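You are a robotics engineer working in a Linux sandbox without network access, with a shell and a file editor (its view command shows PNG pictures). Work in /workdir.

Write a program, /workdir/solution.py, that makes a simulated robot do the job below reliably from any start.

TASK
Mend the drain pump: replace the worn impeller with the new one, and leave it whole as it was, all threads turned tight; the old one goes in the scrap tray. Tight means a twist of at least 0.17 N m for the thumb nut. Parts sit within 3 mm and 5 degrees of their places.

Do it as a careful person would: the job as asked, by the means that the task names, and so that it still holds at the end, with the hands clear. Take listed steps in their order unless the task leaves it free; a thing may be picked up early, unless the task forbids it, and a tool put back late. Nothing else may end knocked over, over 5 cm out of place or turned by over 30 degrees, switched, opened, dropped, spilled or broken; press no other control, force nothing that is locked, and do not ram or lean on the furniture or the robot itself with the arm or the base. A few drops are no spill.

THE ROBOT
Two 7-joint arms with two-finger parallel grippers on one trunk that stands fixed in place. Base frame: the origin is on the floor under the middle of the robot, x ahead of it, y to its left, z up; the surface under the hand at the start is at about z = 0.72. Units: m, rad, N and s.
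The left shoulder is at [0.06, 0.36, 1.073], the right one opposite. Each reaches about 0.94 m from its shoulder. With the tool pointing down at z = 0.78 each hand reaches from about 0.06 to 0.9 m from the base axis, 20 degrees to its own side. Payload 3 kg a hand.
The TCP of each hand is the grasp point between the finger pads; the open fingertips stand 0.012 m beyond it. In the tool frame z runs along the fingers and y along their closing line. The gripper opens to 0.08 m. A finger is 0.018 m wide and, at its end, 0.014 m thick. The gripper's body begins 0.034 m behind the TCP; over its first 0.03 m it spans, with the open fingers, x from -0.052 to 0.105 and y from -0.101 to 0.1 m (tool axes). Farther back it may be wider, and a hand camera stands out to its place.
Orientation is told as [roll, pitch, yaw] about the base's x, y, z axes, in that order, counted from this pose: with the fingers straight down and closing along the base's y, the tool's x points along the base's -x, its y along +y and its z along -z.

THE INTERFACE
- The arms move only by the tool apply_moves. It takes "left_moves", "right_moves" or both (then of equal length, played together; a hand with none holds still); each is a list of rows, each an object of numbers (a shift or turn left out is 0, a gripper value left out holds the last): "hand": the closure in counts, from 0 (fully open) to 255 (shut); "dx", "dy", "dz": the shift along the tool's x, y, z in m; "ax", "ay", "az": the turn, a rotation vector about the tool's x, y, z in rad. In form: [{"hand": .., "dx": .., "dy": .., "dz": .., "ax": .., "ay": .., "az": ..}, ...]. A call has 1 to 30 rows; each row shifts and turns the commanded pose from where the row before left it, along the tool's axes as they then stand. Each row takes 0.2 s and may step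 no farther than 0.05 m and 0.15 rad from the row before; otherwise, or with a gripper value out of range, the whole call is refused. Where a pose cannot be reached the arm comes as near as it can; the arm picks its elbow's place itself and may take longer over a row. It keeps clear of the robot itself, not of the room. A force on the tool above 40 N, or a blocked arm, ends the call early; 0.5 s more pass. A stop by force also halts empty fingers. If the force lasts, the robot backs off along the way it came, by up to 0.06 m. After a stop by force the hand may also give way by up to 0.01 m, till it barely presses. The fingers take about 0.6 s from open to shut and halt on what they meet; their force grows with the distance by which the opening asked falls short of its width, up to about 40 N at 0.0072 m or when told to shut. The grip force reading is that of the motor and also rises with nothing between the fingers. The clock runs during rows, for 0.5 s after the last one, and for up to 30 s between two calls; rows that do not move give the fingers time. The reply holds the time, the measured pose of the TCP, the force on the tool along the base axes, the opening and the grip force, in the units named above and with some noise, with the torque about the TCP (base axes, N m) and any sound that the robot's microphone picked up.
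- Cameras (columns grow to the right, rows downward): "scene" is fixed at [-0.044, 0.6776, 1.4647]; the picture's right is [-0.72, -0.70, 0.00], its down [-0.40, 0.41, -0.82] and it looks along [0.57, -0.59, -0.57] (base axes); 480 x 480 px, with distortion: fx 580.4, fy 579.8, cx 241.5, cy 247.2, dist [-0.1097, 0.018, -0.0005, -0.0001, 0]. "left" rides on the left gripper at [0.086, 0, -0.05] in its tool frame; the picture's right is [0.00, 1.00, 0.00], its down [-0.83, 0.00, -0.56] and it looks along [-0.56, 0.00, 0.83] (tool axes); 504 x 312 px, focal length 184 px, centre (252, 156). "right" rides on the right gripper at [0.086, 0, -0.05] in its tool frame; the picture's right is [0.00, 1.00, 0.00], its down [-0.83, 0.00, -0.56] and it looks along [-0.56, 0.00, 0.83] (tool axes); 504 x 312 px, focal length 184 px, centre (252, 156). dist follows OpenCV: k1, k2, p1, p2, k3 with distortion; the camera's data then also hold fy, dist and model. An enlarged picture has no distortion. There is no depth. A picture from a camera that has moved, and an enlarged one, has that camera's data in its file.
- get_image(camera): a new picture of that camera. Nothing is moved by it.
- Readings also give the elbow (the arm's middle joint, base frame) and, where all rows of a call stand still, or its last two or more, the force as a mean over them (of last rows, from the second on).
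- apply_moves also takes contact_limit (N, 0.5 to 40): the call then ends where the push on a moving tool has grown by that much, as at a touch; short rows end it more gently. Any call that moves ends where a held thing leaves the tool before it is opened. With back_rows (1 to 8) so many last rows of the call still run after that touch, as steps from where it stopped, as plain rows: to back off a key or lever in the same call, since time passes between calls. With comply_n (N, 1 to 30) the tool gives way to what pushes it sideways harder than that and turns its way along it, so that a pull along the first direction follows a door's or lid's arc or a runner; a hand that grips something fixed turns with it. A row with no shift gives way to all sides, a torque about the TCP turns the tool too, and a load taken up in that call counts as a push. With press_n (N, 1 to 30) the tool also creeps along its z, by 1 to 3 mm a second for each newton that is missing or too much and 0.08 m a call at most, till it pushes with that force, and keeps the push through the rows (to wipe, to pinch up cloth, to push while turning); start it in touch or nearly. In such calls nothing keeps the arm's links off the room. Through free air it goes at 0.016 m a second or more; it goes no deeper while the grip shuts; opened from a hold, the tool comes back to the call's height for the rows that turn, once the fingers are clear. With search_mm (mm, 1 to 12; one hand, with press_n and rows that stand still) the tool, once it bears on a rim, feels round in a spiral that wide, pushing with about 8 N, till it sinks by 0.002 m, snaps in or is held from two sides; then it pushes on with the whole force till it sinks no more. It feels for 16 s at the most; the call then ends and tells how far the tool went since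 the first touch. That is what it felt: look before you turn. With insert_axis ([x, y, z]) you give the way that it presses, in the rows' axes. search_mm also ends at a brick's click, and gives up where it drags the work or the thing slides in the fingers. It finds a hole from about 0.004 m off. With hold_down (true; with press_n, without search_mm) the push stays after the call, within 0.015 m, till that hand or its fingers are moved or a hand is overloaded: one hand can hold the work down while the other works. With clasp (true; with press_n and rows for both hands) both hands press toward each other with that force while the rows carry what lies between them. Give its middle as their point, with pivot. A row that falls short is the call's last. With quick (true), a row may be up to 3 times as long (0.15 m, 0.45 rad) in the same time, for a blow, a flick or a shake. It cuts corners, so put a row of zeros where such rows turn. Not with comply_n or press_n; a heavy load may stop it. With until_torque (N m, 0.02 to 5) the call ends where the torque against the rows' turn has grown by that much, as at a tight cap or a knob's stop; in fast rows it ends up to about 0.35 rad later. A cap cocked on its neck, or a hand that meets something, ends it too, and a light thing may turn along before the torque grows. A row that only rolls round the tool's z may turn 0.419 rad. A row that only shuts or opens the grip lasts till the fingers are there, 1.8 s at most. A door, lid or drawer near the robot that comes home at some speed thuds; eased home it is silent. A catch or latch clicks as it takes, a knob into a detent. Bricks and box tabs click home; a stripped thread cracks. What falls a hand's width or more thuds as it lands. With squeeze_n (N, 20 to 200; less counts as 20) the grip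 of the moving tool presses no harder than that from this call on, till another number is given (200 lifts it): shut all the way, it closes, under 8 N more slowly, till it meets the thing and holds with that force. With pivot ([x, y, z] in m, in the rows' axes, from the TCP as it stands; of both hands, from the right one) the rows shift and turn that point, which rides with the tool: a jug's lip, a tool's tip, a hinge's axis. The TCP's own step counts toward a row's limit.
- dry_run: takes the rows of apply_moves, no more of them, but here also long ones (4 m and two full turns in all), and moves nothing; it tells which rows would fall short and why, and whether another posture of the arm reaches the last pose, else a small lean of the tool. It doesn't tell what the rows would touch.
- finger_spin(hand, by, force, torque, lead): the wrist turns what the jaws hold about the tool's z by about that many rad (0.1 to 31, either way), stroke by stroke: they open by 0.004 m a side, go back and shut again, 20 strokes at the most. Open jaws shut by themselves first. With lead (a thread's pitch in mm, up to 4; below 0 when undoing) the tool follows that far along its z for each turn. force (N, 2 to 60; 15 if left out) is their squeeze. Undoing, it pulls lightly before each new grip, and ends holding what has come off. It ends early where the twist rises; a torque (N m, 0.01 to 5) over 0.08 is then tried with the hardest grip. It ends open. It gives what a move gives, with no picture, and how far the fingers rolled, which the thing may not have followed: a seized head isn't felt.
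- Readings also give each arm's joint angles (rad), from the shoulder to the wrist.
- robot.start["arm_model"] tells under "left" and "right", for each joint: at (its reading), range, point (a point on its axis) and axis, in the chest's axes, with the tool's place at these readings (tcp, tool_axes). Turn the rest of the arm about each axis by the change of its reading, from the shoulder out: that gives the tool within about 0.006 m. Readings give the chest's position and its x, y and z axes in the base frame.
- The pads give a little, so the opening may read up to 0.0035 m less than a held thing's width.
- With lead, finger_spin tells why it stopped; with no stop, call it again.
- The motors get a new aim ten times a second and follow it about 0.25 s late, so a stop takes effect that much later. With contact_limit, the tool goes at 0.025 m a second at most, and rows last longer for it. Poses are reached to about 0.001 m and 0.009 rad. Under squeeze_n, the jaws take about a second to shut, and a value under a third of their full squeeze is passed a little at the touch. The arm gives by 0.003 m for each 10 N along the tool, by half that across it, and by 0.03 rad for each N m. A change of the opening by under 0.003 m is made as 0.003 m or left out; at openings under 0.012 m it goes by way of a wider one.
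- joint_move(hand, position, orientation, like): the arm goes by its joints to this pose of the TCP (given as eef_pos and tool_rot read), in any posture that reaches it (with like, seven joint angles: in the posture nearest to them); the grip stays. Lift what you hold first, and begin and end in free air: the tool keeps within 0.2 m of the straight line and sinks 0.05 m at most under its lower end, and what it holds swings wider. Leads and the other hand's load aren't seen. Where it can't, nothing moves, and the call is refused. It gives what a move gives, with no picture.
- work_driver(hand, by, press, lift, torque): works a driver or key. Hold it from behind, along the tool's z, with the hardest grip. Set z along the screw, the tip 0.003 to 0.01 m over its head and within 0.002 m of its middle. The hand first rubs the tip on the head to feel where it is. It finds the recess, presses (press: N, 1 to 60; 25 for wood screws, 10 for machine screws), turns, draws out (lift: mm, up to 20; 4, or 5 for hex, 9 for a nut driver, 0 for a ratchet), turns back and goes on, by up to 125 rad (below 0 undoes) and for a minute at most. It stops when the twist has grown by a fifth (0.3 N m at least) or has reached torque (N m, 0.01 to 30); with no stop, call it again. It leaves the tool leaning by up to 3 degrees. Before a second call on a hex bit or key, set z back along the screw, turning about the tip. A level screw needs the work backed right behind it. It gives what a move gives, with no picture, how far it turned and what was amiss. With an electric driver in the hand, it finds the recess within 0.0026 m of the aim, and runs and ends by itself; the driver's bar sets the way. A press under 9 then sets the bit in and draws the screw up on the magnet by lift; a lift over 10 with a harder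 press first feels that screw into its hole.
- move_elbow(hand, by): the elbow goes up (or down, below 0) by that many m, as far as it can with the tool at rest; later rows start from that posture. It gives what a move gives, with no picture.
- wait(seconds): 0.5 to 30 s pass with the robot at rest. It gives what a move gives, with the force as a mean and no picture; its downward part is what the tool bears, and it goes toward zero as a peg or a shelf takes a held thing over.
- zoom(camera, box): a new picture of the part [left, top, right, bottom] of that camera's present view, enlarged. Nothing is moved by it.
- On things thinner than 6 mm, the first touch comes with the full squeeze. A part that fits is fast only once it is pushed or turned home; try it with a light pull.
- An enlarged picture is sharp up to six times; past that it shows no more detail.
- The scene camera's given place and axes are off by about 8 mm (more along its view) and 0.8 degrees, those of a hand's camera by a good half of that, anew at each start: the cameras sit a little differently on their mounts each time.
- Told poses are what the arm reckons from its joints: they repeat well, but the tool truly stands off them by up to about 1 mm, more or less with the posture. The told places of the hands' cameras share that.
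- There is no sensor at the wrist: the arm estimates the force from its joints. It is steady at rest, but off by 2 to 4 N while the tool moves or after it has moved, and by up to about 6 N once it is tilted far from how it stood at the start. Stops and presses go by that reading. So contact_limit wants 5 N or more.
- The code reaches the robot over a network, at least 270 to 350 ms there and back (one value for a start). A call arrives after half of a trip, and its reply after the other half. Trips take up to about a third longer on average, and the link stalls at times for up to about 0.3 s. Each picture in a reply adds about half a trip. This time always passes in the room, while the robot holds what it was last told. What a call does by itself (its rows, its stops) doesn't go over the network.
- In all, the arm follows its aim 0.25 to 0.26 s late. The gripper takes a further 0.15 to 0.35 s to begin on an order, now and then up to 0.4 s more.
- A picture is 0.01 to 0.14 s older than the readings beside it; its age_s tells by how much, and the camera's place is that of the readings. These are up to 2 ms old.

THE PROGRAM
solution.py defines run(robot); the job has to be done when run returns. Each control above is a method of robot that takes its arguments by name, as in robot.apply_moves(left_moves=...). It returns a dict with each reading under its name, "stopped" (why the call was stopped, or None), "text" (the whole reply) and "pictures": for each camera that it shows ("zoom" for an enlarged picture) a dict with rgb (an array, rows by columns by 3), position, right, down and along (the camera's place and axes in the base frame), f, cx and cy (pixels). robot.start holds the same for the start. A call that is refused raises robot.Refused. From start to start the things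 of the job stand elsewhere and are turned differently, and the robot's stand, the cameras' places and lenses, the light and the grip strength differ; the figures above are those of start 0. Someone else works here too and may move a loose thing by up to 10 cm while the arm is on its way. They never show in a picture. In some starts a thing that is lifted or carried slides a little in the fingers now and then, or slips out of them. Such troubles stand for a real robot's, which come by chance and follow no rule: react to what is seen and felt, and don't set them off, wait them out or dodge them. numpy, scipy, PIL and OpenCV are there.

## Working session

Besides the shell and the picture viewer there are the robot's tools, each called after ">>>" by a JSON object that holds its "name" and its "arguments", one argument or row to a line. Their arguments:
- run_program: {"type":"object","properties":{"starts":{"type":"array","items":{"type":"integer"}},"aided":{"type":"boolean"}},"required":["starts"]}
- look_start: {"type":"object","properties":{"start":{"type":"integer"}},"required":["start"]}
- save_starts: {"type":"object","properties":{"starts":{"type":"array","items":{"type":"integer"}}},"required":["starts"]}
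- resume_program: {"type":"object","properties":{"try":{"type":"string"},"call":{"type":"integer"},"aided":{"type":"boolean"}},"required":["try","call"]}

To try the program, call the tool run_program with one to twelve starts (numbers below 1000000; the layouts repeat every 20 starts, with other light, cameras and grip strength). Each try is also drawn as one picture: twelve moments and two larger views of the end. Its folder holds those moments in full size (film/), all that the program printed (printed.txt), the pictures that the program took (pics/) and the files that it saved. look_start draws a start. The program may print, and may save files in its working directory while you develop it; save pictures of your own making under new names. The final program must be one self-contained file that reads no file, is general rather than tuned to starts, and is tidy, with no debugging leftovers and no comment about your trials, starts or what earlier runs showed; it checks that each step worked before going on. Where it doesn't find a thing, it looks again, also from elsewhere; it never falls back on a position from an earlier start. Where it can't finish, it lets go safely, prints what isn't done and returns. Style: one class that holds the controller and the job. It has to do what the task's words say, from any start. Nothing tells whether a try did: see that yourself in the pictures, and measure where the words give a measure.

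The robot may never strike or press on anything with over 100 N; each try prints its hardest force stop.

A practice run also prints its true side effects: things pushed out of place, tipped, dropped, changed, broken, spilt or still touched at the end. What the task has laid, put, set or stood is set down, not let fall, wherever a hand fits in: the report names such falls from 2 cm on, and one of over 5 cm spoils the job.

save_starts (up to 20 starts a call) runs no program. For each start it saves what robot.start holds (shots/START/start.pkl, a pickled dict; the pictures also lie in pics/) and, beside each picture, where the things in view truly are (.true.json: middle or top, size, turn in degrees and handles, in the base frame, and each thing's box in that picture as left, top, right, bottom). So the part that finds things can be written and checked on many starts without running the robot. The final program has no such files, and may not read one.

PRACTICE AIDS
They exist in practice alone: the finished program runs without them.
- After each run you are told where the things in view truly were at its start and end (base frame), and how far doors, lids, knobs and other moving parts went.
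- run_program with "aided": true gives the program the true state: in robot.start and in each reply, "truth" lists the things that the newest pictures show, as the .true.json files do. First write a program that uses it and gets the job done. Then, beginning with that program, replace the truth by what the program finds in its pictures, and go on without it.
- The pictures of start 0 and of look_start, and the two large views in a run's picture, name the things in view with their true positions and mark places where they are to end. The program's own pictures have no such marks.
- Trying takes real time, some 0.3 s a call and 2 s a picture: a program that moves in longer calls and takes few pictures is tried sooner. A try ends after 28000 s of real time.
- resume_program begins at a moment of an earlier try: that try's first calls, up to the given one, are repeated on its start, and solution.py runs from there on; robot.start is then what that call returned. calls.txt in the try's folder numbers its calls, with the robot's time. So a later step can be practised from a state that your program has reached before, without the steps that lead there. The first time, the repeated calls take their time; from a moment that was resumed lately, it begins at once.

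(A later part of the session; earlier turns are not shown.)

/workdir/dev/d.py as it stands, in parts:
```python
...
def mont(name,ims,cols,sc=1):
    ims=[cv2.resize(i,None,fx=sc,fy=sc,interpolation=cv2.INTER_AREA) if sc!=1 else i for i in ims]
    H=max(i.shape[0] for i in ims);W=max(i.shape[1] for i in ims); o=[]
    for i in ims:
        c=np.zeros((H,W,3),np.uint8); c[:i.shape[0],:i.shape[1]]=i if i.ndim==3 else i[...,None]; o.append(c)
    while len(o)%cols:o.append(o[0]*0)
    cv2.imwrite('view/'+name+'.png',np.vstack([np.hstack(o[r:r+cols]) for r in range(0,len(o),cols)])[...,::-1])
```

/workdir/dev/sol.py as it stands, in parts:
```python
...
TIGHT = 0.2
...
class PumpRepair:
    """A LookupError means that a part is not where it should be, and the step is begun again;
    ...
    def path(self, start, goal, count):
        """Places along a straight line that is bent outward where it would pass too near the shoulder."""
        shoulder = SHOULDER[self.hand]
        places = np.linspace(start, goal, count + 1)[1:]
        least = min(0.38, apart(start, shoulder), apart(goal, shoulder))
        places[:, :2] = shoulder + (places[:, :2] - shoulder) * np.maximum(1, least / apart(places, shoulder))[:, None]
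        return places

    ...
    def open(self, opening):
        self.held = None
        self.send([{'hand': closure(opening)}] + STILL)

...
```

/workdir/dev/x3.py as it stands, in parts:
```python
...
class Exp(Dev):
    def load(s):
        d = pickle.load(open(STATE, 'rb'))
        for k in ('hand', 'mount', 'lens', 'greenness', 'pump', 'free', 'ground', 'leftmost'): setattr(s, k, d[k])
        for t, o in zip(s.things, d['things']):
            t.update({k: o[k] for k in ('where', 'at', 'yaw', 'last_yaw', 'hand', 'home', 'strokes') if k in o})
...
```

View /workdir/runs/051_start208/film.png

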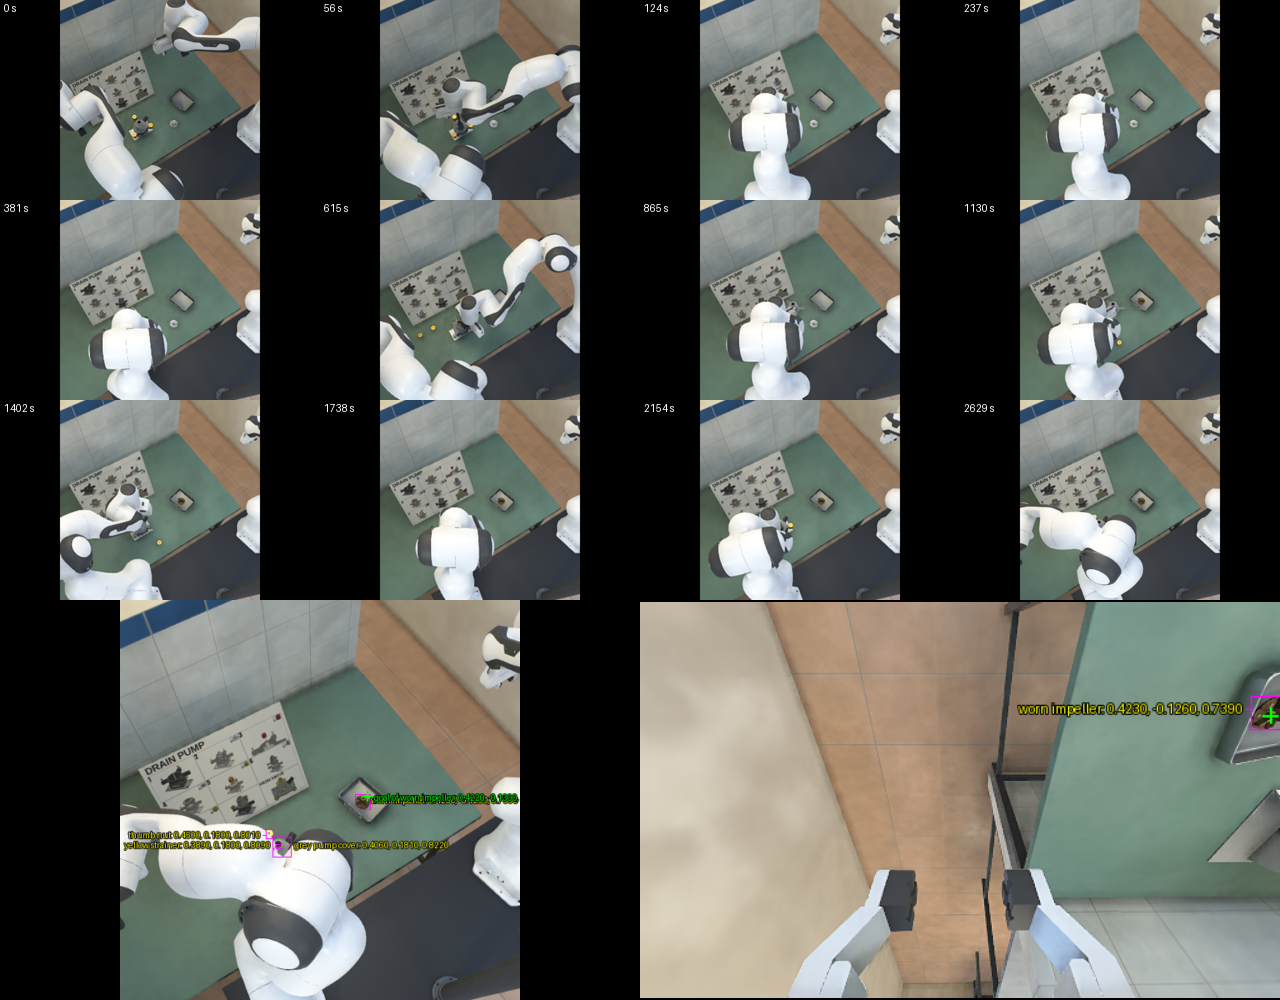

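```bash
cd /workdir; python3 - <<'E'
import pickle,json
s=pickle.load(open('shots/0/start.pkl','rb'))
for h in ('left','right'):
    m=s['arm_model'][h]
    print(h, json.dumps(m)[:1500])
E
for s in 42 48; do echo == $s; grep -E "^==|travel|! " runs/041_start$s/log.txt | sed -E 's/travel (left|right) .* tcp (\[[^]]*\]) yaw ([-0-9.]*) .* q (.*)/\1 \2 \3 q \4/' | cut -c1-120 | grep -v "heard" | grep -v "touch" | tail -62 | cut -c1-110; done
```

```text
left {"at": [-0.05096, -0.28135, 0.00942, 2.28097, 0.00279, 1.14267, -0.04311], "range": [[-2.86234, 2.86234], [-1.72788, 1.72788], [-2.86234, 2.86234], [0.10472, 3.03687], [-2.86234, 2.86234], [-0.57596, 3.12414], [-3.64774, 2.07694]], "point": [[0.06, 0.36, 0.0], [0.06, 0.36, 0.0], [-0.0276, 0.3555, 0.3036], [0.0516, 0.3588, 0.3265], [0.4348, 0.3751, 0.2418], [0.4348, 0.3751, 0.2418], [0.5226, 0.3788, 0.1347]], "axis": [[0.0, 0.0, -1.0], [-0.0509, 0.9987, 0.0], [0.2773, 0.0141, -0.9607], [-0.0418, 0.9991, 0.0026], [-0.9086, -0.0391, 0.4159], [-0.043, 0.9991, 0.0001], [0.0009, -0.0001, 1.0]], "slides": [false, false, false, false, false, false, false], "tcp": [0.5225, 0.3788, 0.0347], "tool_axes": [[-1.0, 0.0002, 0.0009], [0.0002, 1.0, 0.0001], [-0.0009, 0.0001, -1.0]]}
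right {"at": [0.56706, -0.27995, 0.14643, 2.28848, 0.04485, 1.13097, 0.68801], "range": [[-2.86234, 2.86234], [-1.72788, 1.72788], [-2.86234, 2.86234], [0.10472, 3.03687], [-2.86234, 2.86234], [-0.57596, 3.12414], [-3.64774, 2.07694]], "point": [[0.06, -0.36, 0.0], [0.06, -0.36, 0.0], [-0.0136, -0.4069, 0.3037], [0.0461, -0.3546, 0.3263], [0.339, -0.1086, 0.2371], [0.339, -0.1086, 0.2371], [0.4069, -0.0527, 0.1301]], "axis": [[0.0, 0.0, 1.0], [-0.5371, 0.8435, 0.0], [-0.233, -0.1484, 0.9611], [-0.6497, 0.7592, -0.0403], [0.6984, 0.575, -0.4262], [-0.6355, 0.7721, 0.0003], [-0.0005, 0.0, -1.0]], "slides": [false, false, false, false, false, false, false], "tcp": [0.4069, -0.0527, 0.0301], "tool_axes": [[-1.0, -0.0007, 0.0005], [-0.0007, 1.0, 0.0], [-0.0005, 0.0, -1.0]]}
== 42
== 48grep: runs/041_start42/log.txt: No such file or directory
grep: runs/041_start48/log.txt: No such file or directory
```

```bash
cd /workdir; ls -d runs/039* runs/041* runs/04[2-8]* | tr '\n' ' '; echo; for d in $(ls -d runs/039_* runs/041_*); do s=${d##*start}; l=$((s%20)); if [ $l = 2 -o $l = 8 ]; then echo == $d; grep -E "^==|travel|! " $d/log.txt | sed -E 's/travel (left|right) .* tcp (\[[^]]*\]) yaw ([-0-9.]*) .* q (.*)/\1 \2 \3 q \4/' | grep -v "heard" | grep -v "touch" | tail -75 | cut -c1-120; fi; done | head -170
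```

```text
runs/039_start20 runs/039_start21 runs/039_start22 runs/039_start23 runs/039_start24 runs/039_start25 runs/039_start26 runs/039_start27 runs/039_start28 runs/039_start29 runs/039_start30 runs/039_start31 runs/041_start22 runs/041_start28 runs/041_start32 runs/041_start33 runs/041_start34 runs/041_start35 runs/041_start36 runs/041_start37 runs/041_start38 runs/041_start39 runs/041_start6 runs/041_start7 runs/042_start22 runs/043_start22 runs/044_start22 runs/045_start22 runs/046_start40 runs/046_start41 runs/046_start42 runs/046_start43 runs/046_start45 runs/046_start47 runs/046_start51 runs/046_start55 runs/047_start40 runs/047_start41 runs/047_start42 runs/047_start43 runs/047_start45 runs/047_start47 runs/047_start51 runs/047_start55 runs/048_start0 
== runs/039_start22
== take off strainer t 720.4 #225
    left [390.1, 229.2, 974.0] 0.2 q [0.15, -0.46, 0.25, 2.8, 0.16, 0.79, 0.26] 
    left [567.1, 370.4, 804.0] 0.2 q [-0.14, 0.39, 0.11, 2.36, -0.1, 0.39, 0.06] 
      ! #247 apply_moves stopped in row 17 (left hand): the force on the tool changed by as much as was asked; the comma
== take off wear plate t 773.9 #250
    left [389.1, 230.3, 941.6] -0.2 q [0.09, -0.39, 0.32, 2.84, 0.19, 0.68, 0.24] 
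    left [568.2, 165.9, 779.4] 0.0 q [0.08, 0.54, 0.26, 2.21, -0.31, 0.43, 0.58] 
      ! #272 apply_moves stopped in row 18 (left hand): the force on the tool changed by as much as was asked; the comma
== take off shaft cap t 826.5 #275
    left [390.8, 229.4, 950.3] 0.0 q [0.06, -0.41, 0.35, 2.82, 0.2, 0.72, 0.23] 
    left [255.5, -1.9, 770.6] 0.0 q [0.64, 0.37, 0.32, 2.62, -0.56, 0.21, 1.49] 
      ! #291 apply_moves stopped in row 16 (left hand): the force on the tool changed by as much as was asked; the comma
== scrap the worn impeller t 870.8 #294
    left [390.7, 228.9, 937.0] -0.1 q [0.16, -0.36, 0.24, 2.84, 0.14, 0.66, 0.28] 
    left [395.8, 30.7, 881.1] -0.2 q [0.44, 0.12, 0.32, 2.5, -0.07, 0.52, 0.82] 
      ! #315 apply_moves stopped in row 18 (left hand): the force on the tool changed by as much as was asked; the comma
== fit the new impeller t 928.3 #319
    left [503.9, 250.2, 901.2] -20.0 q [0.15, 0.03, 0.09, 2.54, -0.01, 0.57, -0.1] 
    left [389.3, 228.8, 849.9] 14.4 q [0.24, -0.06, 0.14, 2.87, 0.04, 0.33, 0.6] 
      ! #341 apply_moves stopped in row 12 (left hand): the force on the tool changed by as much as was asked; the comma
      ! #350 apply_moves stopped in row 28 (left hand): the force on the tool passed its limit at 44 N (the readings are
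== refit shaft cap t 1006.3 #353
    left [255.4, -2.0, 899.0] 0.1 q [0.54, -0.09, 0.55, 2.69, 0.09, 0.54, 1.02] 
    left [390.0, 229.5, 829.2] -0.0 q [0.0, 0.03, 0.37, 2.86, -0.02, 0.26, 0.39] 
      ! #382 apply_moves stopped in row 20 (left hand): the force on the tool changed by as much as was asked; the comma
== refit wear plate t 1073.3 #388
    left [568.5, 164.6, 899.2] -0.1 q [-0.09, 0.27, 0.45, 2.23, -0.19, 0.67, 0.5] 
    left [390.0, 228.7, 845.9] 0.3 q [-0.13, -0.05, 0.53, 2.86, 0.09, 0.33, 0.32] 
      ! #403 apply_moves stopped in row 19 (left hand): the force on the tool changed by as much as was asked; the comma
== refit strainer t 1113.6 #407
    left [568.5, 370.4, 905.7] 0.1 q [-0.41, 0.16, 0.38, 2.36, -0.1, 0.64, 0.05] 
    left [390.9, 229.6, 867.9] -0.6 q [-0.13, -0.14, 0.55, 2.86, 0.19, 0.41, 0.23] 
      ! #436 apply_moves stopped in row 22 (left hand): the force on the tool changed by as much as was asked; the comma
== refit cover t 1176.1 #440
    left [472.5, 502.2, 900.4] 0.0 q [-0.43, -0.02, 0.1, 2.61, 0.01, 0.56, -0.34] 
    left [389.1, 228.9, 883.9] 0.1 q [-0.03, -0.2, 0.45, 2.86, 0.19, 0.47, 0.25] 
      ! #462 apply_moves stopped in row 21 (left hand): the force on the tool changed by as much as was asked; the comma
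== refit thumb nut 1 t 1233.7 #466
    left [521.4, 105.2, 899.0] 0.3 q [-0.0, 0.23, 0.5, 2.3, -0.18, 0.65, 0.64] 
    left [450.4, 229.3, 843.9] -215.8 q [-1.13, 0.49, 1.3, 2.62, -0.94, 0.6, -2.78] 
      ! #495 apply_moves stopped in row 15 (left hand): the force on the tool changed by as much as was asked; the comma
== refit thumb nut 2 t 1436.5 #518
    left [496.4, 380.5, 899.5] -0.5 q [-1.96, 0.05, 1.9, 2.61, -0.08, 0.55, -0.0] 
    left [359.8, 280.5, 845.1] -95.6 q [-0.64, -0.24, 1.09, 2.97, 0.66, 0.36, -1.86] 
      ! #541 apply_moves stopped in row 15 (left hand): the force on the tool changed by as much as was asked; the comma
      ! #554 apply_moves stopped in row 3 (left hand): the force on the tool passed its limit at 66 N (the readings are 
      ! #555 apply_moves stopped in row 6 (left hand): the held thing left the tool; the commanded pose is now the measu
== refit thumb nut 2 t 1570.4 #560
    left [359.6, 280.8, 951.0] -60.1 q [-0.52, -0.81, 0.92, 2.91, 0.78, 0.96, -1.35] 
    left [359.4, 281.3, 845.5] -95.7 q [-0.65, -0.26, 1.12, 2.97, 0.68, 0.36, -1.87] 
      ! #604 apply_moves stopped in row 16 (left hand): the force on the tool changed by as much as was asked; the comma
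      ! #617 apply_moves stopped in row 2 (left hand): the force on the tool passed its limit at 76 N (the readings are 
      ! #618 apply_moves stopped in row 6 (left hand): the held thing left the tool; the commanded pose is now the measu
== refit thumb nut 2 t 1776.5 #623
    left [359.6, 281.1, 950.3] -59.9 q [-2.21, 0.73, 2.35, 2.93, -0.66, 0.89, -0.31] 
      ! #652 apply_moves stopped in row 7 (left hand): the held thing left the tool; the commanded pose is now the measu
== refit thumb nut 2 t 1838.7 #657
    left [360.0, 280.3, 950.6] -60.0 q [-2.08, 0.83, 2.21, 2.9, -0.79, 0.98, -0.21] 
      ! #676 apply_moves stopped in row 8 (left hand): the held thing left the tool; the commanded pose is now the measu
== refit thumb nut 2 t 1894.6 #681
    left [359.7, 281.0, 950.7] -59.8 q [-2.08, 0.83, 2.21, 2.91, -0.8, 0.98, -0.21] 
      ! #702 apply_moves stopped in row 8 (left hand): the held thing left the tool; the commanded pose is now the measu
== refit thumb nut 2 t 1945.2 #707
    left [359.4, 280.6, 950.4] -59.6 q [-2.08, 0.83, 2.21, 2.91, -0.79, 0.98, -0.21] 
      ! #722 apply_moves stopped in row 9 (left hand): the held thing left the tool; the commanded pose is now the measu
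== refit thumb nut 2 t 1986.8 #727
    left [359.3, 281.4, 950.8] -59.7 q [-2.09, 0.83, 2.21, 2.91, -0.79, 0.98, -0.21] 
    left [359.1, 281.0, 846.1] -95.5 q [-1.82, 0.37, 1.82, 2.94, -0.92, 0.46, -0.79] 
      ! #756 apply_moves stopped in row 15 (left hand): the force on the tool changed by as much as was asked; the comma
      ! #769 apply_moves stopped in row 2 (left hand): the force on the tool passed its limit at 51 N (the readings are 
      ! #770 apply_moves stopped in row 6 (left hand): the held thing left the tool; the commanded pose is now the measu
== refit thumb nut 2 t 2128.5 #775
    left [359.3, 281.1, 950.8] -60.2 q [-2.24, 0.72, 2.37, 2.92, -0.62, 0.88, -0.35] 
      ! #796 apply_moves stopped in row 7 (left hand): the held thing left the tool; the commanded pose is now the measu
    left [419.5, 579.0, 1020.1] 0.0 q [-2.48, 0.76, 2.01, 2.5, -0.75, 1.16, 0.03] 
== runs/039_start28
    left [359.7, 232.6, 950.6] -60.1 q [2.61, 0.86, -2.09, 2.85, 0.88, 1.03, -1.29] 
    left [484.0, 334.3, 773.7] -0.3 q [1.4, 0.9, -1.12, 2.48, 1.42, 0.79, -0.87] 
      ! #203 apply_moves stopped in row 18 (left hand): the force on the tool changed by as much as was asked; the comma
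== take off thumb nut 3 t 567.6 #206
    left [420.1, 580.5, 1020.1] 0.1 q [1.42, 0.7, -2.04, 2.5, 0.7, 1.12, -1.09] 
    right [359.8, 129.2, 951.1] 59.6 q [0.18, 0.34, 0.87, 2.1, -0.35, 0.85, 0.22] 
    right [255.6, 105.9, 773.1] -0.2 q [0.67, 0.53, 0.43, 2.32, -0.56, 0.39, 1.57] 
      ! #269 apply_moves stopped in row 18 (right hand): the force on the tool changed by as much as was asked; the comm
== take off cover t 799.9 #272
    right [420.5, -580.1, 1019.0] 0.1 q [-0.22, -0.33, -0.33, 2.54, -0.13, 0.92, -0.45] 
    left [389.6, 180.3, 968.4] 0.1 q [2.35, 1.16, -1.89, 2.65, 1.11, 1.35, -0.31] 
    left [472.6, 477.4, 797.8] -0.5 q [1.22, 1.17, -1.31, 2.48, 1.52, 1.1, -1.21] 
      ! #285 apply_moves stopped in row 17 (left hand): the force on the tool changed by as much as was asked; the comma
== take off strainer t 848.6 #288
    left [390.7, 179.4, 972.5] 0.3 q [2.29, 1.33, -1.88, 2.63, 1.18, 1.5, -0.36] 
    left [507.7, 238.3, 802.3] -0.1 q [1.73, 1.37, -1.36, 2.38, 1.58, 1.28, -0.63] 
      ! #303 apply_moves stopped in row 18 (left hand): the force on the tool changed by as much as was asked; the comma
== take off wear plate t 891.0 #306
    left [389.9, 180.2, 942.4] 0.0 q [2.28, 1.36, -1.79, 2.65, 1.28, 1.49, -0.38] 
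    left [256.5, -121.9, 779.5] -0.0 q [2.16, 0.78, -0.89, 2.21, 1.07, 0.68, 0.48] 
      ! #321 apply_moves stopped in row 17 (left hand): the force on the tool changed by as much as was asked; the comma
== take off shaft cap t 936.8 #324
    left [388.8, 180.8, 950.6] 0.0 q [2.6, 0.65, -2.03, 2.72, 0.76, 0.91, -0.06] 
    left [412.3, 9.7, 771.5] -44.8 q [1.57, 0.62, -0.68, 2.31, 0.9, 0.49, -0.62] 
      ! #343 apply_moves stopped in row 16 (left hand): the force on the tool changed by as much as was asked; the comma
== scrap the worn impeller t 985.1 #346
    left [389.7, 179.7, 936.3] -0.3 q [2.6, 0.59, -2.01, 2.73, 0.74, 0.83, -0.04] 
    left [420.4, -130.4, 880.0] -0.2 q [1.82, 0.7, -0.95, 1.95, 0.75, 0.89, 0.46] 
      ! #365 apply_moves stopped in row 17 (left hand): the force on the tool changed by as much as was asked; the comma
== fit the new impeller t 1041.5 #369
    left [323.7, -6.3, 900.8] 0.3 q [2.47, 0.3, -1.47, 2.53, 0.5, 0.64, 0.59] 
    left [389.5, 180.9, 850.5] -15.9 q [2.18, 0.15, -1.59, 2.79, 0.4, 0.38, -0.06] 
      ! #393 apply_moves stopped in row 9 (left hand): the force on the tool changed by as much as was asked; the comman
      ! #402 apply_moves stopped in row 23 (left hand): the force on the tool passed its limit at 42 N (the readings are
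== refit shaft cap t 1122.5 #405
    left [413.0, 8.9, 899.8] -44.8 q [1.86, 0.27, -1.05, 2.39, 0.39, 0.65, -0.28] 
    left [390.1, 180.5, 831.0] -0.2 q [1.87, 0.25, -1.22, 2.76, 0.68, 0.38, 0.01] 
      ! #423 apply_moves stopped in row 20 (left hand): the force on the tool changed by as much as was asked; the comma
== refit wear plate t 1171.7 #429
    left [255.7, -122.3, 900.7] 0.0 q [2.42, 0.57, -1.24, 2.28, 0.78, 0.82, 0.65] 
    left [389.5, 179.2, 844.6] 0.0 q [2.11, 0.38, -1.42, 2.74, 0.87, 0.5, -0.11] 
      ! #452 apply_moves stopped in row 18 (left hand): the force on the tool changed by as much as was asked; the comma
== refit strainer t 1227.9 #456
    left [508.6, 238.0, 906.2] -0.1 q [1.73, 0.32, -1.42, 2.49, 0.52, 0.67, -0.11] 
    left [390.6, 180.6, 867.8] 0.1 q [2.35, 0.3, -1.71, 2.77, 0.65, 0.5, 0.04] 
      ! #479 apply_moves stopped in row 21 (left hand): the force on the tool changed by as much as was asked; the comma
== refit cover t 1279.2 #483
    left [473.7, 477.8, 901.5] -0.1 q [1.9, 0.07, -2.16, 2.63, 0.1, 0.56, -0.35] 
      ! #496 apply_moves stopped in row 13 (left hand): the held thing left the tool; the commanded pose is now the meas
    travel raised LookupError('the cover slipped out of the fingers') #499
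== refit cover t 1315.0 #501
    left [390.9, 411.6, 901.4] 0.3 q [2.22, 0.44, -2.24, 2.89, 0.62, 0.62, -0.58] 
    left [440.7, 411.2, 1000.6] 40.1 q [2.07, 0.66, -2.21, 2.65, 0.62, 1.01, 0.09] 
    left [440.3, 411.4, 999.4] -40.3 q [2.28, 0.52, -2.41, 2.67, 0.43, 0.93, -1.17] 
    left [415.9, 409.9, 901.5] -0.1 q [2.1, 0.39, -2.12, 2.82, 0.59, 0.62, -0.56] 
    left [390.7, 179.0, 884.3] 2.5 q [1.44, -0.22, -1.02, 2.79, -0.4, 0.5, 0.83] 
      ! #535 apply_moves stopped in row 20 (left hand): the force on the tool changed by as much as was asked; the comma
== refit thumb nut 1 t 1391.4 #539
    left [483.8, 21.2, 900.0] 0.1 q [1.54, 0.37, -0.86, 2.23, 0.43, 0.71, 0.38] 
      ! #560 apply_moves stopped in row 17 (left hand): the held thing left the tool; the commanded pose is now the meas
    travel raised LookupError('the thumb nut 1 slipped out of the fingers') #563
== refit thumb nut 1 t 1443.8 #565
    left [479.2, 177.1, 879.5] -125.5 q [0.56, 0.09, -0.14, 2.55, 0.03, 0.51, -1.8] 
    left [480.1, 177.8, 880.6] -11.0 q [0.57, 0.08, -0.16, 2.54, 0.02, 0.51, 0.2] 
    left [530.0, 177.7, 1000.1] 39.9 q [0.53, -0.04, -0.16, 2.31, -0.0, 0.87, 1.07] 
    left [530.1, 177.4, 1000.3] -39.9 q [0.53, -0.04, -0.16, 2.31, -0.01, 0.88, -0.32] 
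    left [528.1, 146.3, 879.8] -126.9 q [0.6, 0.22, -0.17, 2.35, 0.07, 0.57, -1.84] 
    left [528.1, 145.9, 880.4] -12.5 q [0.82, 0.23, -0.38, 2.35, 0.16, 0.58, 0.1] 
    left [530.9, 146.8, 879.9] 22.5 q [0.87, 0.24, -0.43, 2.34, 0.18, 0.58, 0.69] 
    left [231.7, -50.1, 772.8] -126.9 q [0.9, 0.39, 0.2, 2.54, -0.34, 0.24, -0.79] 
    left [236.1, -44.4, 879.7] -168.8 q [1.09, 0.05, 0.08, 2.6, -0.02, 0.5, -1.77] 
    left [235.8, -44.6, 880.3] -54.3 q [1.02, 0.04, 0.14, 2.6, -0.0, 0.49, 0.22] 
    left [246.1, -32.6, 880.4] -127.4 q [0.99, 0.03, 0.14, 2.62, -0.01, 0.5, -1.09] 
    travel raised Refused('row 1 steps farther than a row can; nothing moved') #633
    travel raised Refused('row 1 steps farther than a row can; nothing moved') #633
== runs/041_start22
      ! #155 apply_moves stopped in row 17 (left hand): the force on the tool changed by as much as was asked; the comma
== take off thumb nut 3 t 511.8 #158
    left [419.0, 580.5, 1019.4] -0.1 q [-0.23, -0.33, -0.32, 2.55, -0.13, 0.92, -0.45] 
    right [361.6, 177.3, 950.7] 60.2 q [0.21, 0.54, 0.95, 1.91, -0.54, 0.96, 0.35] 
    right [267.7, 117.7, 773.0] 0.5 q [0.52, 0.6, 0.56, 2.25, -0.71, 0.47, 1.65] 
      ! #212 apply_moves stopped in row 17 (right hand): the force on the tool changed by as much as was asked; the comm
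== take off cover t 721.5 #215
    right [420.6, -579.4, 1019.8] -0.2 q [-0.33, -0.32, -0.22, 2.55, -0.09, 0.9, -0.47] 
    left [389.7, 229.9, 968.7] -0.0 q [0.16, -0.45, 0.23, 2.81, 0.14, 0.78, 0.27] 
    left [472.2, 501.4, 797.2] 0.0 q [-0.29, 0.28, -0.03, 2.59, 0.04, 0.27, -0.36] 
      ! #241 apply_moves stopped in row 18 (left hand): the force on the tool changed by as much as was asked; the comma
== take off strainer t 788.5 #244
    left [390.2, 229.6, 973.2] 0.1 q [0.08, -0.47, 0.32, 2.8, 0.2, 0.8, 0.23] 
    left [567.6, 370.1, 802.8] -0.2 q [-0.2, 0.4, 0.16, 2.36, -0.17, 0.39, 0.1] 
      ! #260 apply_moves stopped in row 18 (left hand): the force on the tool changed by as much as was asked; the comma
== take off wear plate t 834.0 #263
    left [389.7, 230.0, 942.5] 0.0 q [-0.0, -0.4, 0.42, 2.83, 0.26, 0.7, 0.19] 
```

```bash
cd /workdir; for d in runs/041_start22 runs/041_start28; do echo == $d; grep -E "^==|travel|! " $d/log.txt | sed -E 's/travel (left|right) .* tcp (\[[^]]*\]) yaw ([-0-9.]*) .* q (.*)/\1 \2 \3 q \4/' | grep -v "heard" | grep -v "changed by as much" | awk '/take off thumb nut 1/{p=1} /take off cover/{p=0} /refit thumb nut 1/{p=1} p' | cut -c1-130; done; echo; grep -h "passed its limit" runs/039_*/log.txt runs/041_*/log.txt | sed -E 's/\(the readings.{0,60}//' | cut -c1-170
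```

```text
== runs/041_start22
== take off thumb nut 1 t 70.1 #35
    right [420.0, -579.8, 1020.1] 0.3 q [-0.76, -0.32, 0.21, 2.55, 0.08, 0.91, -0.61] 
    left [449.3, 230.2, 950.3] -179.7 q [0.21, -0.22, 0.12, 2.66, 0.04, 0.7, -2.84] 
    left [532.3, 117.9, 773.0] 0.2 q [0.65, 0.52, -0.16, 2.25, 0.21, 0.39, 0.32] 
== take off thumb nut 2 t 304.2 #98
    left [359.3, 281.7, 950.0] -60.0 q [0.56, -0.59, -0.37, 2.96, -0.3, 0.77, -0.57] 
    left [495.5, 382.0, 774.0] -0.1 q [-0.0, 0.36, -0.04, 2.58, 0.05, 0.21, -0.09] 
== take off thumb nut 3 t 511.8 #158
    left [419.0, 580.5, 1019.4] -0.1 q [-0.23, -0.33, -0.32, 2.55, -0.13, 0.92, -0.45] 
    right [361.6, 177.3, 950.7] 60.2 q [0.21, 0.54, 0.95, 1.91, -0.54, 0.96, 0.35] 
    right [267.7, 117.7, 773.0] 0.5 q [0.52, 0.6, 0.56, 2.25, -0.71, 0.47, 1.65] 
== refit thumb nut 1 t 1277.4 #468
    left [532.1, 118.1, 899.2] -0.3 q [-0.24, 0.28, 0.71, 2.28, -0.28, 0.66, 0.67] 
    left [449.6, 229.8, 844.2] -215.9 q [-1.2, 0.64, 1.35, 2.6, -1.09, 0.72, -2.7] 
== refit thumb nut 2 t 1486.2 #523
    left [495.8, 382.4, 899.8] -0.2 q [-1.84, 0.09, 1.77, 2.6, -0.15, 0.56, 0.05] 
    left [359.7, 280.9, 846.0] -95.7 q [-1.94, 0.28, 1.98, 2.96, -0.73, 0.39, -0.92] 
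== refit thumb nut 3 t 1685.0 #572
    left [419.2, 579.8, 1019.7] 0.1 q [-2.59, 0.64, 2.09, 2.52, -0.63, 1.07, -0.06] 
    right [267.3, 118.2, 899.8] 0.3 q [0.3, 0.29, 0.85, 2.31, -0.36, 0.67, 1.41] 
    right [360.4, 177.4, 843.4] 24.6 q [0.39, 0.67, 0.71, 1.93, -0.62, 0.77, 1.03] 
== tighten thumb nut 3 t 1886.9 #619
      ! #626 finger_spin fingers rolled: 0.017 | stopped: the twist at the wrist rose to the torque asked for [0.3605, 0.1781, 0.8
      ! #643 finger_spin fingers rolled: 0.017 | stopped: the twist at the wrist rose to the torque asked for [0.3606, 0.1779, 0.8
== tighten thumb nut 2 t 1962.3 #646
    right [418.4, -579.9, 1019.8] -0.1 q [-0.82, -0.33, 0.27, 2.55, 0.1, 0.91, -0.63] 
    left [359.6, 281.4, 900.1] -60.0 q [-2.12, 0.57, 2.18, 2.95, -0.77, 0.7, -0.27] 
      ! #667 finger_spin fingers rolled: 0.017 | stopped: the twist at the wrist rose to the torque asked for [0.3597, 0.2814, 0.8
      ! #680 finger_spin fingers rolled: 0.017 | stopped: the twist at the wrist rose to the torque asked for [0.3599, 0.2816, 0.8
== tighten thumb nut 1 t 2076.6 #683
    left [450.2, 229.0, 899.6] -179.8 q [-1.4, 0.75, 1.62, 2.6, -1.03, 0.92, -2.1] 
      ! #703 finger_spin fingers rolled: 0.035 | stopped: the twist at the wrist rose to the torque asked for [0.4496, 0.229, 0.81
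      ! #710 finger_spin fingers rolled: 0.035 | stopped: the twist at the wrist rose to the torque asked for [0.4497, 0.2291, 0.8
    left [419.5, 579.6, 1019.8] 0.2 q [-2.58, 0.65, 2.08, 2.52, -0.64, 1.08, -0.05] 
== runs/041_start28
== take off thumb nut 1 t 68.0 #34
    right [421.6, -580.2, 1020.2] 0.1 q [-0.61, -0.31, 0.06, 2.54, 0.02, 0.92, -0.56] 
    left [450.9, 179.6, 950.1] -180.2 q [0.46, -0.16, -0.02, 2.6, -0.01, 0.7, -2.7] 
    left [484.0, 21.7, 773.6] 0.0 q [0.93, 0.55, -0.22, 2.21, 0.3, 0.41, 0.46] 
== take off thumb nut 2 t 306.1 #96
    left [359.6, 231.4, 950.4] -60.0 q [0.81, -0.55, -0.48, 2.9, -0.35, 0.76, -0.39] 
    left [484.2, 334.5, 773.6] -0.2 q [0.06, 0.34, -0.0, 2.61, 0.01, 0.19, 0.05] 
== take off thumb nut 3 t 507.5 #152
    left [420.1, 580.1, 1020.3] 0.2 q [-0.21, -0.33, -0.33, 2.55, -0.14, 0.91, -0.44] 
    right [359.3, 128.4, 950.4] 59.5 q [0.2, 0.33, 0.85, 2.1, -0.34, 0.85, 0.22] 
    right [255.7, 106.0, 773.8] 0.2 q [0.74, 0.51, 0.37, 2.32, -0.5, 0.38, 1.52] 
== refit thumb nut 1 t 1336.1 #488
    left [483.3, 21.4, 900.7] -0.2 q [-0.3, 0.42, 0.98, 2.22, -0.52, 0.75, 1.03] 
    left [450.9, 180.2, 843.6] -216.1 q [-1.07, 0.82, 1.36, 2.52, -1.21, 0.86, -2.53] 
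== refit thumb nut 2 t 1539.2 #540
    left [482.4, 333.9, 900.2] 0.0 q [-1.75, 0.24, 1.75, 2.64, -0.43, 0.59, 0.36] 
    left [360.4, 230.8, 836.5] -95.3 q [-1.44, 0.32, 1.61, 2.88, -0.9, 0.42, -0.63] 
== refit thumb nut 3 t 1740.5 #591
    left [418.8, 580.2, 1020.7] 0.1 q [-2.59, 0.63, 2.1, 2.51, -0.63, 1.08, -0.06] 
    right [255.6, 105.5, 900.5] 0.0 q [0.54, 0.18, 0.62, 2.38, -0.17, 0.62, 1.3] 
    right [359.3, 129.0, 844.1] 23.8 q [0.46, 0.5, 0.55, 2.12, -0.44, 0.63, 0.91] 
== tighten thumb nut 3 t 1961.8 #636
      ! #648 finger_spin fingers rolled: 0.0 | stopped: the twist at the wrist rose to the torque asked for [0.3594, 0.1289, 0.815
      ! #661 finger_spin fingers rolled: 0.017 | stopped: the twist at the wrist rose to the torque asked for [0.3592, 0.1286, 0.8
== tighten thumb nut 2 t 2038.3 #664
    right [420.3, -579.9, 1019.6] 0.2 q [-0.6, -0.31, 0.04, 2.55, 0.02, 0.9, -0.57] 
    left [359.9, 231.9, 899.9] -60.0 q [-1.98, 0.48, 2.22, 2.92, -0.66, 0.63, -0.19] 
      ! #680 finger_spin fingers rolled: 0.017 | stopped: the twist at the wrist rose to the torque asked for [0.3596, 0.2323, 0.8
      ! #697 finger_spin fingers rolled: 0.017 | stopped: the twist at the wrist rose to the torque asked for [0.3596, 0.2321, 0.8
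== tighten thumb nut 1 t 2150.6 #700
    left [450.9, 180.1, 900.0] -180.0 q [-0.42, -0.06, 0.87, 2.63, 0.08, 0.54, -2.77] 
      ! #725 finger_spin fingers rolled: 0.035 | stopped: the twist at the wrist rose to the torque asked for [0.4502, 0.1803, 0.8
      ! #742 finger_spin fingers rolled: 0.017 | stopped: the twist at the wrist rose to the torque asked for [0.4505, 0.1803, 0.8
    left [420.0, 580.1, 1019.9] -0.2 q [-1.43, -0.47, 0.85, 2.53, 0.42, 0.98, -0.88] 

      ! #384 apply_moves stopped in row 29 (left hand): the force on the tool passed its limit at 44 N 89] [-1.4, 0.3, 3.0] 0.0218
      ! #362 apply_moves stopped in row 27 (left hand): the force on the tool passed its limit at 43 N 3] [-0.5, -0.8, 3.0] 0.0222
      ! #350 apply_moves stopped in row 28 (left hand): the force on the tool passed its limit at 44 N 901] [2.0, 0.7, 0.2] 0.0219
      ! #554 apply_moves stopped in row 3 (left hand): the force on the tool passed its limit at 66 N 8187] [-0.8, -0.3, 0.4] 0.0236
      ! #617 apply_moves stopped in row 2 (left hand): the force on the tool passed its limit at 76 N 8186] [0.1, 1.6, 4.0] 0.0236
      ! #769 apply_moves stopped in row 2 (left hand): the force on the tool passed its limit at 51 N 8186] [1.7, -0.2, 1.4] 0.0236
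      ! #393 apply_moves stopped in row 30 (left hand): the force on the tool passed its limit at 41 N 89] [-1.2, -0.9, 5.8] 0.0215
      ! #392 apply_moves stopped in row 29 (left hand): the force on the tool passed its limit at 42 N 893] [-4.4, 2.7, 6.2] 0.0217
      ! #370 apply_moves stopped in row 28 (left hand): the force on the tool passed its limit at 42 N 2] [-0.5, -0.5, 1.9] 0.022
      ! #351 apply_moves stopped in row 29 (left hand): the force on the tool passed its limit at 42 N 892] [-5.5, 1.1, 15.9] 0.022
      ! #117 apply_moves stopped in row 1 (left hand): the force on the tool passed its limit at 52 N 8164] [-1.2, 0.5, -1.8] 0.0237
      ! #402 apply_moves stopped in row 23 (left hand): the force on the tool passed its limit at 42 N 892] [-1.7, -0.2, 3.1] 0.0214
      ! #388 apply_moves stopped in row 21 (left hand): the force on the tool passed its limit at 40 N 894] [0.0, -0.1, 1.0] 0.0216
      ! #368 apply_moves stopped in row 29 (left hand): the force on the tool passed its limit at 43 N 892] [0.0, -2.2, 1.4] 0.0218
      ! #367 apply_moves stopped in row 25 (left hand): the force on the tool passed its limit at 42 N 97] [-1.3, -0.8, 4.1] 0.0218
      ! #351 apply_moves stopped in row 28 (left hand): the force on the tool passed its limit at 42 N 896] [3.1, -0.2, 4.6] 0.0219
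```

```bash
cd /workdir; cat dev/d.py | head -40; ls runs/051_start204/pics | grep png | tr '\n' ' '
```

```text
import pickle,glob,re,numpy as np,cv2
np.set_printoptions(precision=4,suppress=True,linewidth=200)
def load(pat='runs/02[12]_start*'):
    return {int(re.search(r'start(\d+)',f).group(1)):pickle.load(open(f,'rb')) for f in sorted(glob.glob(pat+'/**/data.pkl',recursive=True))}
def mont(name,ims,cols,sc=1):
    ims=[cv2.resize(i,None,fx=sc,fy=sc,interpolation=cv2.INTER_AREA) if sc!=1 else i for i in ims]
    H=max(i.shape[0] for i in ims);W=max(i.shape[1] for i in ims); o=[]
    for i in ims:
        c=np.zeros((H,W,3),np.uint8); c[:i.shape[0],:i.shape[1]]=i if i.ndim==3 else i[...,None]; o.append(c)
    while len(o)%cols:o.append(o[0]*0)
    cv2.imwrite('view/'+name+'.png',np.vstack([np.hstack(o[r:r+cols]) for r in range(0,len(o),cols)])[...,::-1])
000_left.png 000_right.png 000_scene.png 003_right.png 004_left.png 010_zoom.png 011_left.png 014_zoom.png 015_left.png 018_zoom.png 020_zoom.png 023_zoom.png 024_left.png 031_zoom.png 032_right.png 035_zoom.png 036_right.png 039_zoom.png 041_zoom.png 044_zoom.png 045_right.png 050_zoom.png 059_zoom.png 063_zoom.png 118_zoom.png 130_zoom.png 138_zoom.png 148_zoom.png 192_zoom.png 204_zoom.png 211_zoom.png 215_zoom.png 257_zoom.png 268_zoom.png 275_zoom.png 279_zoom.png 289_zoom.png 293_zoom.png 297_zoom.png 306_zoom.png 313_zoom.png 318_zoom.png 321_zoom.png 324_zoom.png 333_zoom.png 340_zoom.png 343_zoom.png 352_zoom.png 357_zoom.png 360_zoom.png 364_left.png 370_left.png 372_zoom.png 380_zoom.png 383_zoom.png 393_zoom.png 399_zoom.png 408_zoom.png 412_zoom.png 415_zoom.png 419_zoom.png 423_zoom.png 426_left.png 428_left.png 430_zoom.png 433_zoom.png 438_zoom.png 
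```

```bash
cd /workdir; cat > dev/pm.py <<'E'
import sys,glob,cv2,numpy as np
sys.path.insert(0,'/workdir/dev')
from d import mont
run,name,cols,sc=sys.argv[1],sys.argv[2],int(sys.argv[3]),float(sys.argv[4])
ims=[]
for n in sys.argv[5:]:
    f=glob.glob(f'runs/{run}/pics/{int(n):03d}_*.png')[0]
    i=cv2.imread(f)[...,::-1].copy()
    i=cv2.resize(i,None,fx=504/max(i.shape[1],504),fy=504/max(i.shape[1],504))
    cv2.putText(i,n,(4,22),0,0.8,(255,0,255),2); ims.append(i)
mont(name,ims,cols,sc)
E
python3 dev/pm.py 051_start204 a 4 0.75 313 318 321 324 333 340 343 352 364 370 408 412 415 419 423 426 428 430 433 438
```

```text
(no output)
```

View /workdir/view/a.png

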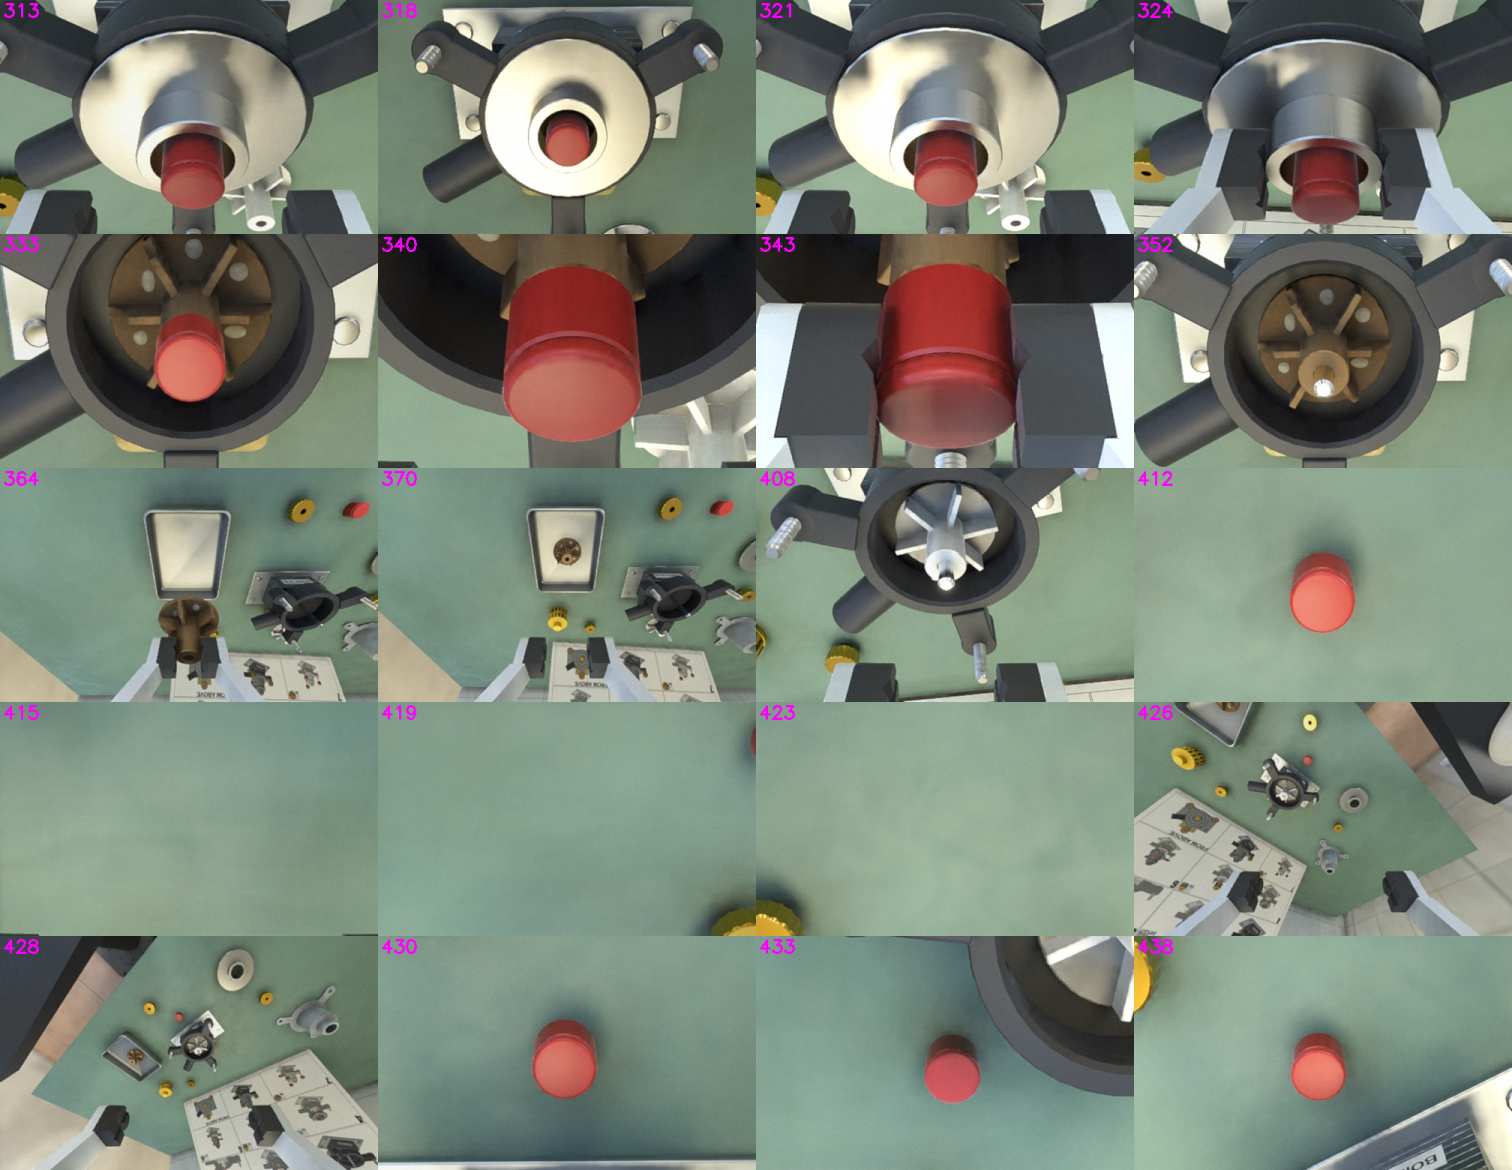

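```bash
cd /workdir; tail -8 runs/051_start204/calls.txt; awk '{t=$2; d=t-p; p=t; if ($4=="finger_spin" || d>12.5) printf "%s:%s:%.1f ", $1,$4, d}' runs/051_start202/calls.txt; echo; awk '{t=$2; d=t-p; p=t; if ($4=="finger_spin" || d>12.5) printf "%s:%s:%.1f ", $1,$4, d}' runs/051_start208/calls.txt; echo;  for s in 200 201 203 205 206 207 209; do awk '{t=$2; d=t-p; p=t; if ($4=="finger_spin" || d>12.5) printf "%s:%s:%.1f ", $1,substr($4,1,1), d}' runs/051_start$s/calls.txt; echo; done
cat > dev/x8.py <<'E'


def run(robot):
    s = PumpRepair(robot); s.hand = 'left'
    def show(tag, r):
        print(tag, 't', r['time'], r['left_eef_pos'], r['left_tool_rot'], 'F', r['left_contact_force'], 'w', r['left_width'], 'q', r['left_joint angles'], 'elbow', r['left_elbow'], '|', r['stopped'])
    show('start', robot.start)
    print(robot.start['text'][:1500])
    r = robot.finger_spin(hand='left', by=0.8, torque=TIGHT, force=36, lead=1.0)
    show('spin', r); print(r['text'][:1500])
    robot.get_image(camera='scene'); robot.get_image(camera='left')
E
cat dev/sol.py dev/x8.py > solution.py
```

```text
382 1160.5 s zoom
383 1162.4 s apply_moves
384 1166.6 s apply_moves
385 1168.7 s apply_moves
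386 1169.0 s zoom
387 1172.5 s apply_moves
388 1176.7 s apply_moves
389 1178.2 s apply_moves
38:apply_moves:15.8 628:apply_moves:12.7 697:finger_spin:12.6 713:finger_spin:13.0 719:apply_moves:14.4 742:finger_spin:12.6 753:finger_spin:13.1 769:finger_spin:3.9 784:finger_spin:4.1 798:finger_spin:2.5 822:finger_spin:14.8 838:finger_spin:14.7 
37:apply_moves:17.7 162:apply_moves:30.5 589:apply_moves:32.3 648:finger_spin:13.6 664:finger_spin:13.8 670:apply_moves:16.4 693:finger_spin:2.3 705:finger_spin:3.7 716:finger_spin:2.6 723:finger_spin:9.0 765:finger_spin:3.7 775:finger_spin:2.5 790:finger_spin:9.9 805:finger_spin:12.6 821:finger_spin:10.7 848:finger_spin:12.2 859:finger_spin:12.2 
38:a:19.7 379:a:28.5 818:a:32.6 872:f:12.3 888:f:12.4 893:a:18.4 916:f:13.6 924:f:12.5 946:f:14.1 953:f:7.7 969:f:12.3 
49:a:21.8 181:a:26.6 341:a:28.4 365:a:27.3 643:a:30.3 698:f:12.6 708:f:13.0 713:a:20.7 726:f:12.8 737:f:13.1 760:f:12.8 776:f:12.7 
36:a:19.8 162:a:28.1 594:a:29.7 645:f:12.8 661:f:12.2 666:a:18.3 685:f:12.1 692:f:13.5 715:f:12.5 731:f:12.6 
39:a:19.7 155:a:28.4 600:a:30.5 653:f:12.2 668:f:12.5 674:a:18.5 694:f:6.3 707:f:12.3 723:f:12.2 749:f:12.9 765:f:12.2 
36:a:18.0 162:a:30.0 599:a:27.5 649:f:12.6 665:f:14.1 670:a:16.3 691:f:12.6 707:f:12.4 734:f:12.4 748:f:12.5 
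38:a:21.8 144:a:28.5 272:a:30.8 302:a:20.2 544:a:25.8 598:f:12.3 610:f:12.3 615:a:19.0 634:f:13.0 650:f:13.4 677:f:12.8 687:f:12.8 
37:a:21.2 147:a:24.1 292:a:26.1 315:a:27.5 546:a:27.3 603:f:13.5 610:f:12.3 616:a:20.4 637:f:11.9 650:f:12.2 672:f:12.2 688:f:12.6 
```

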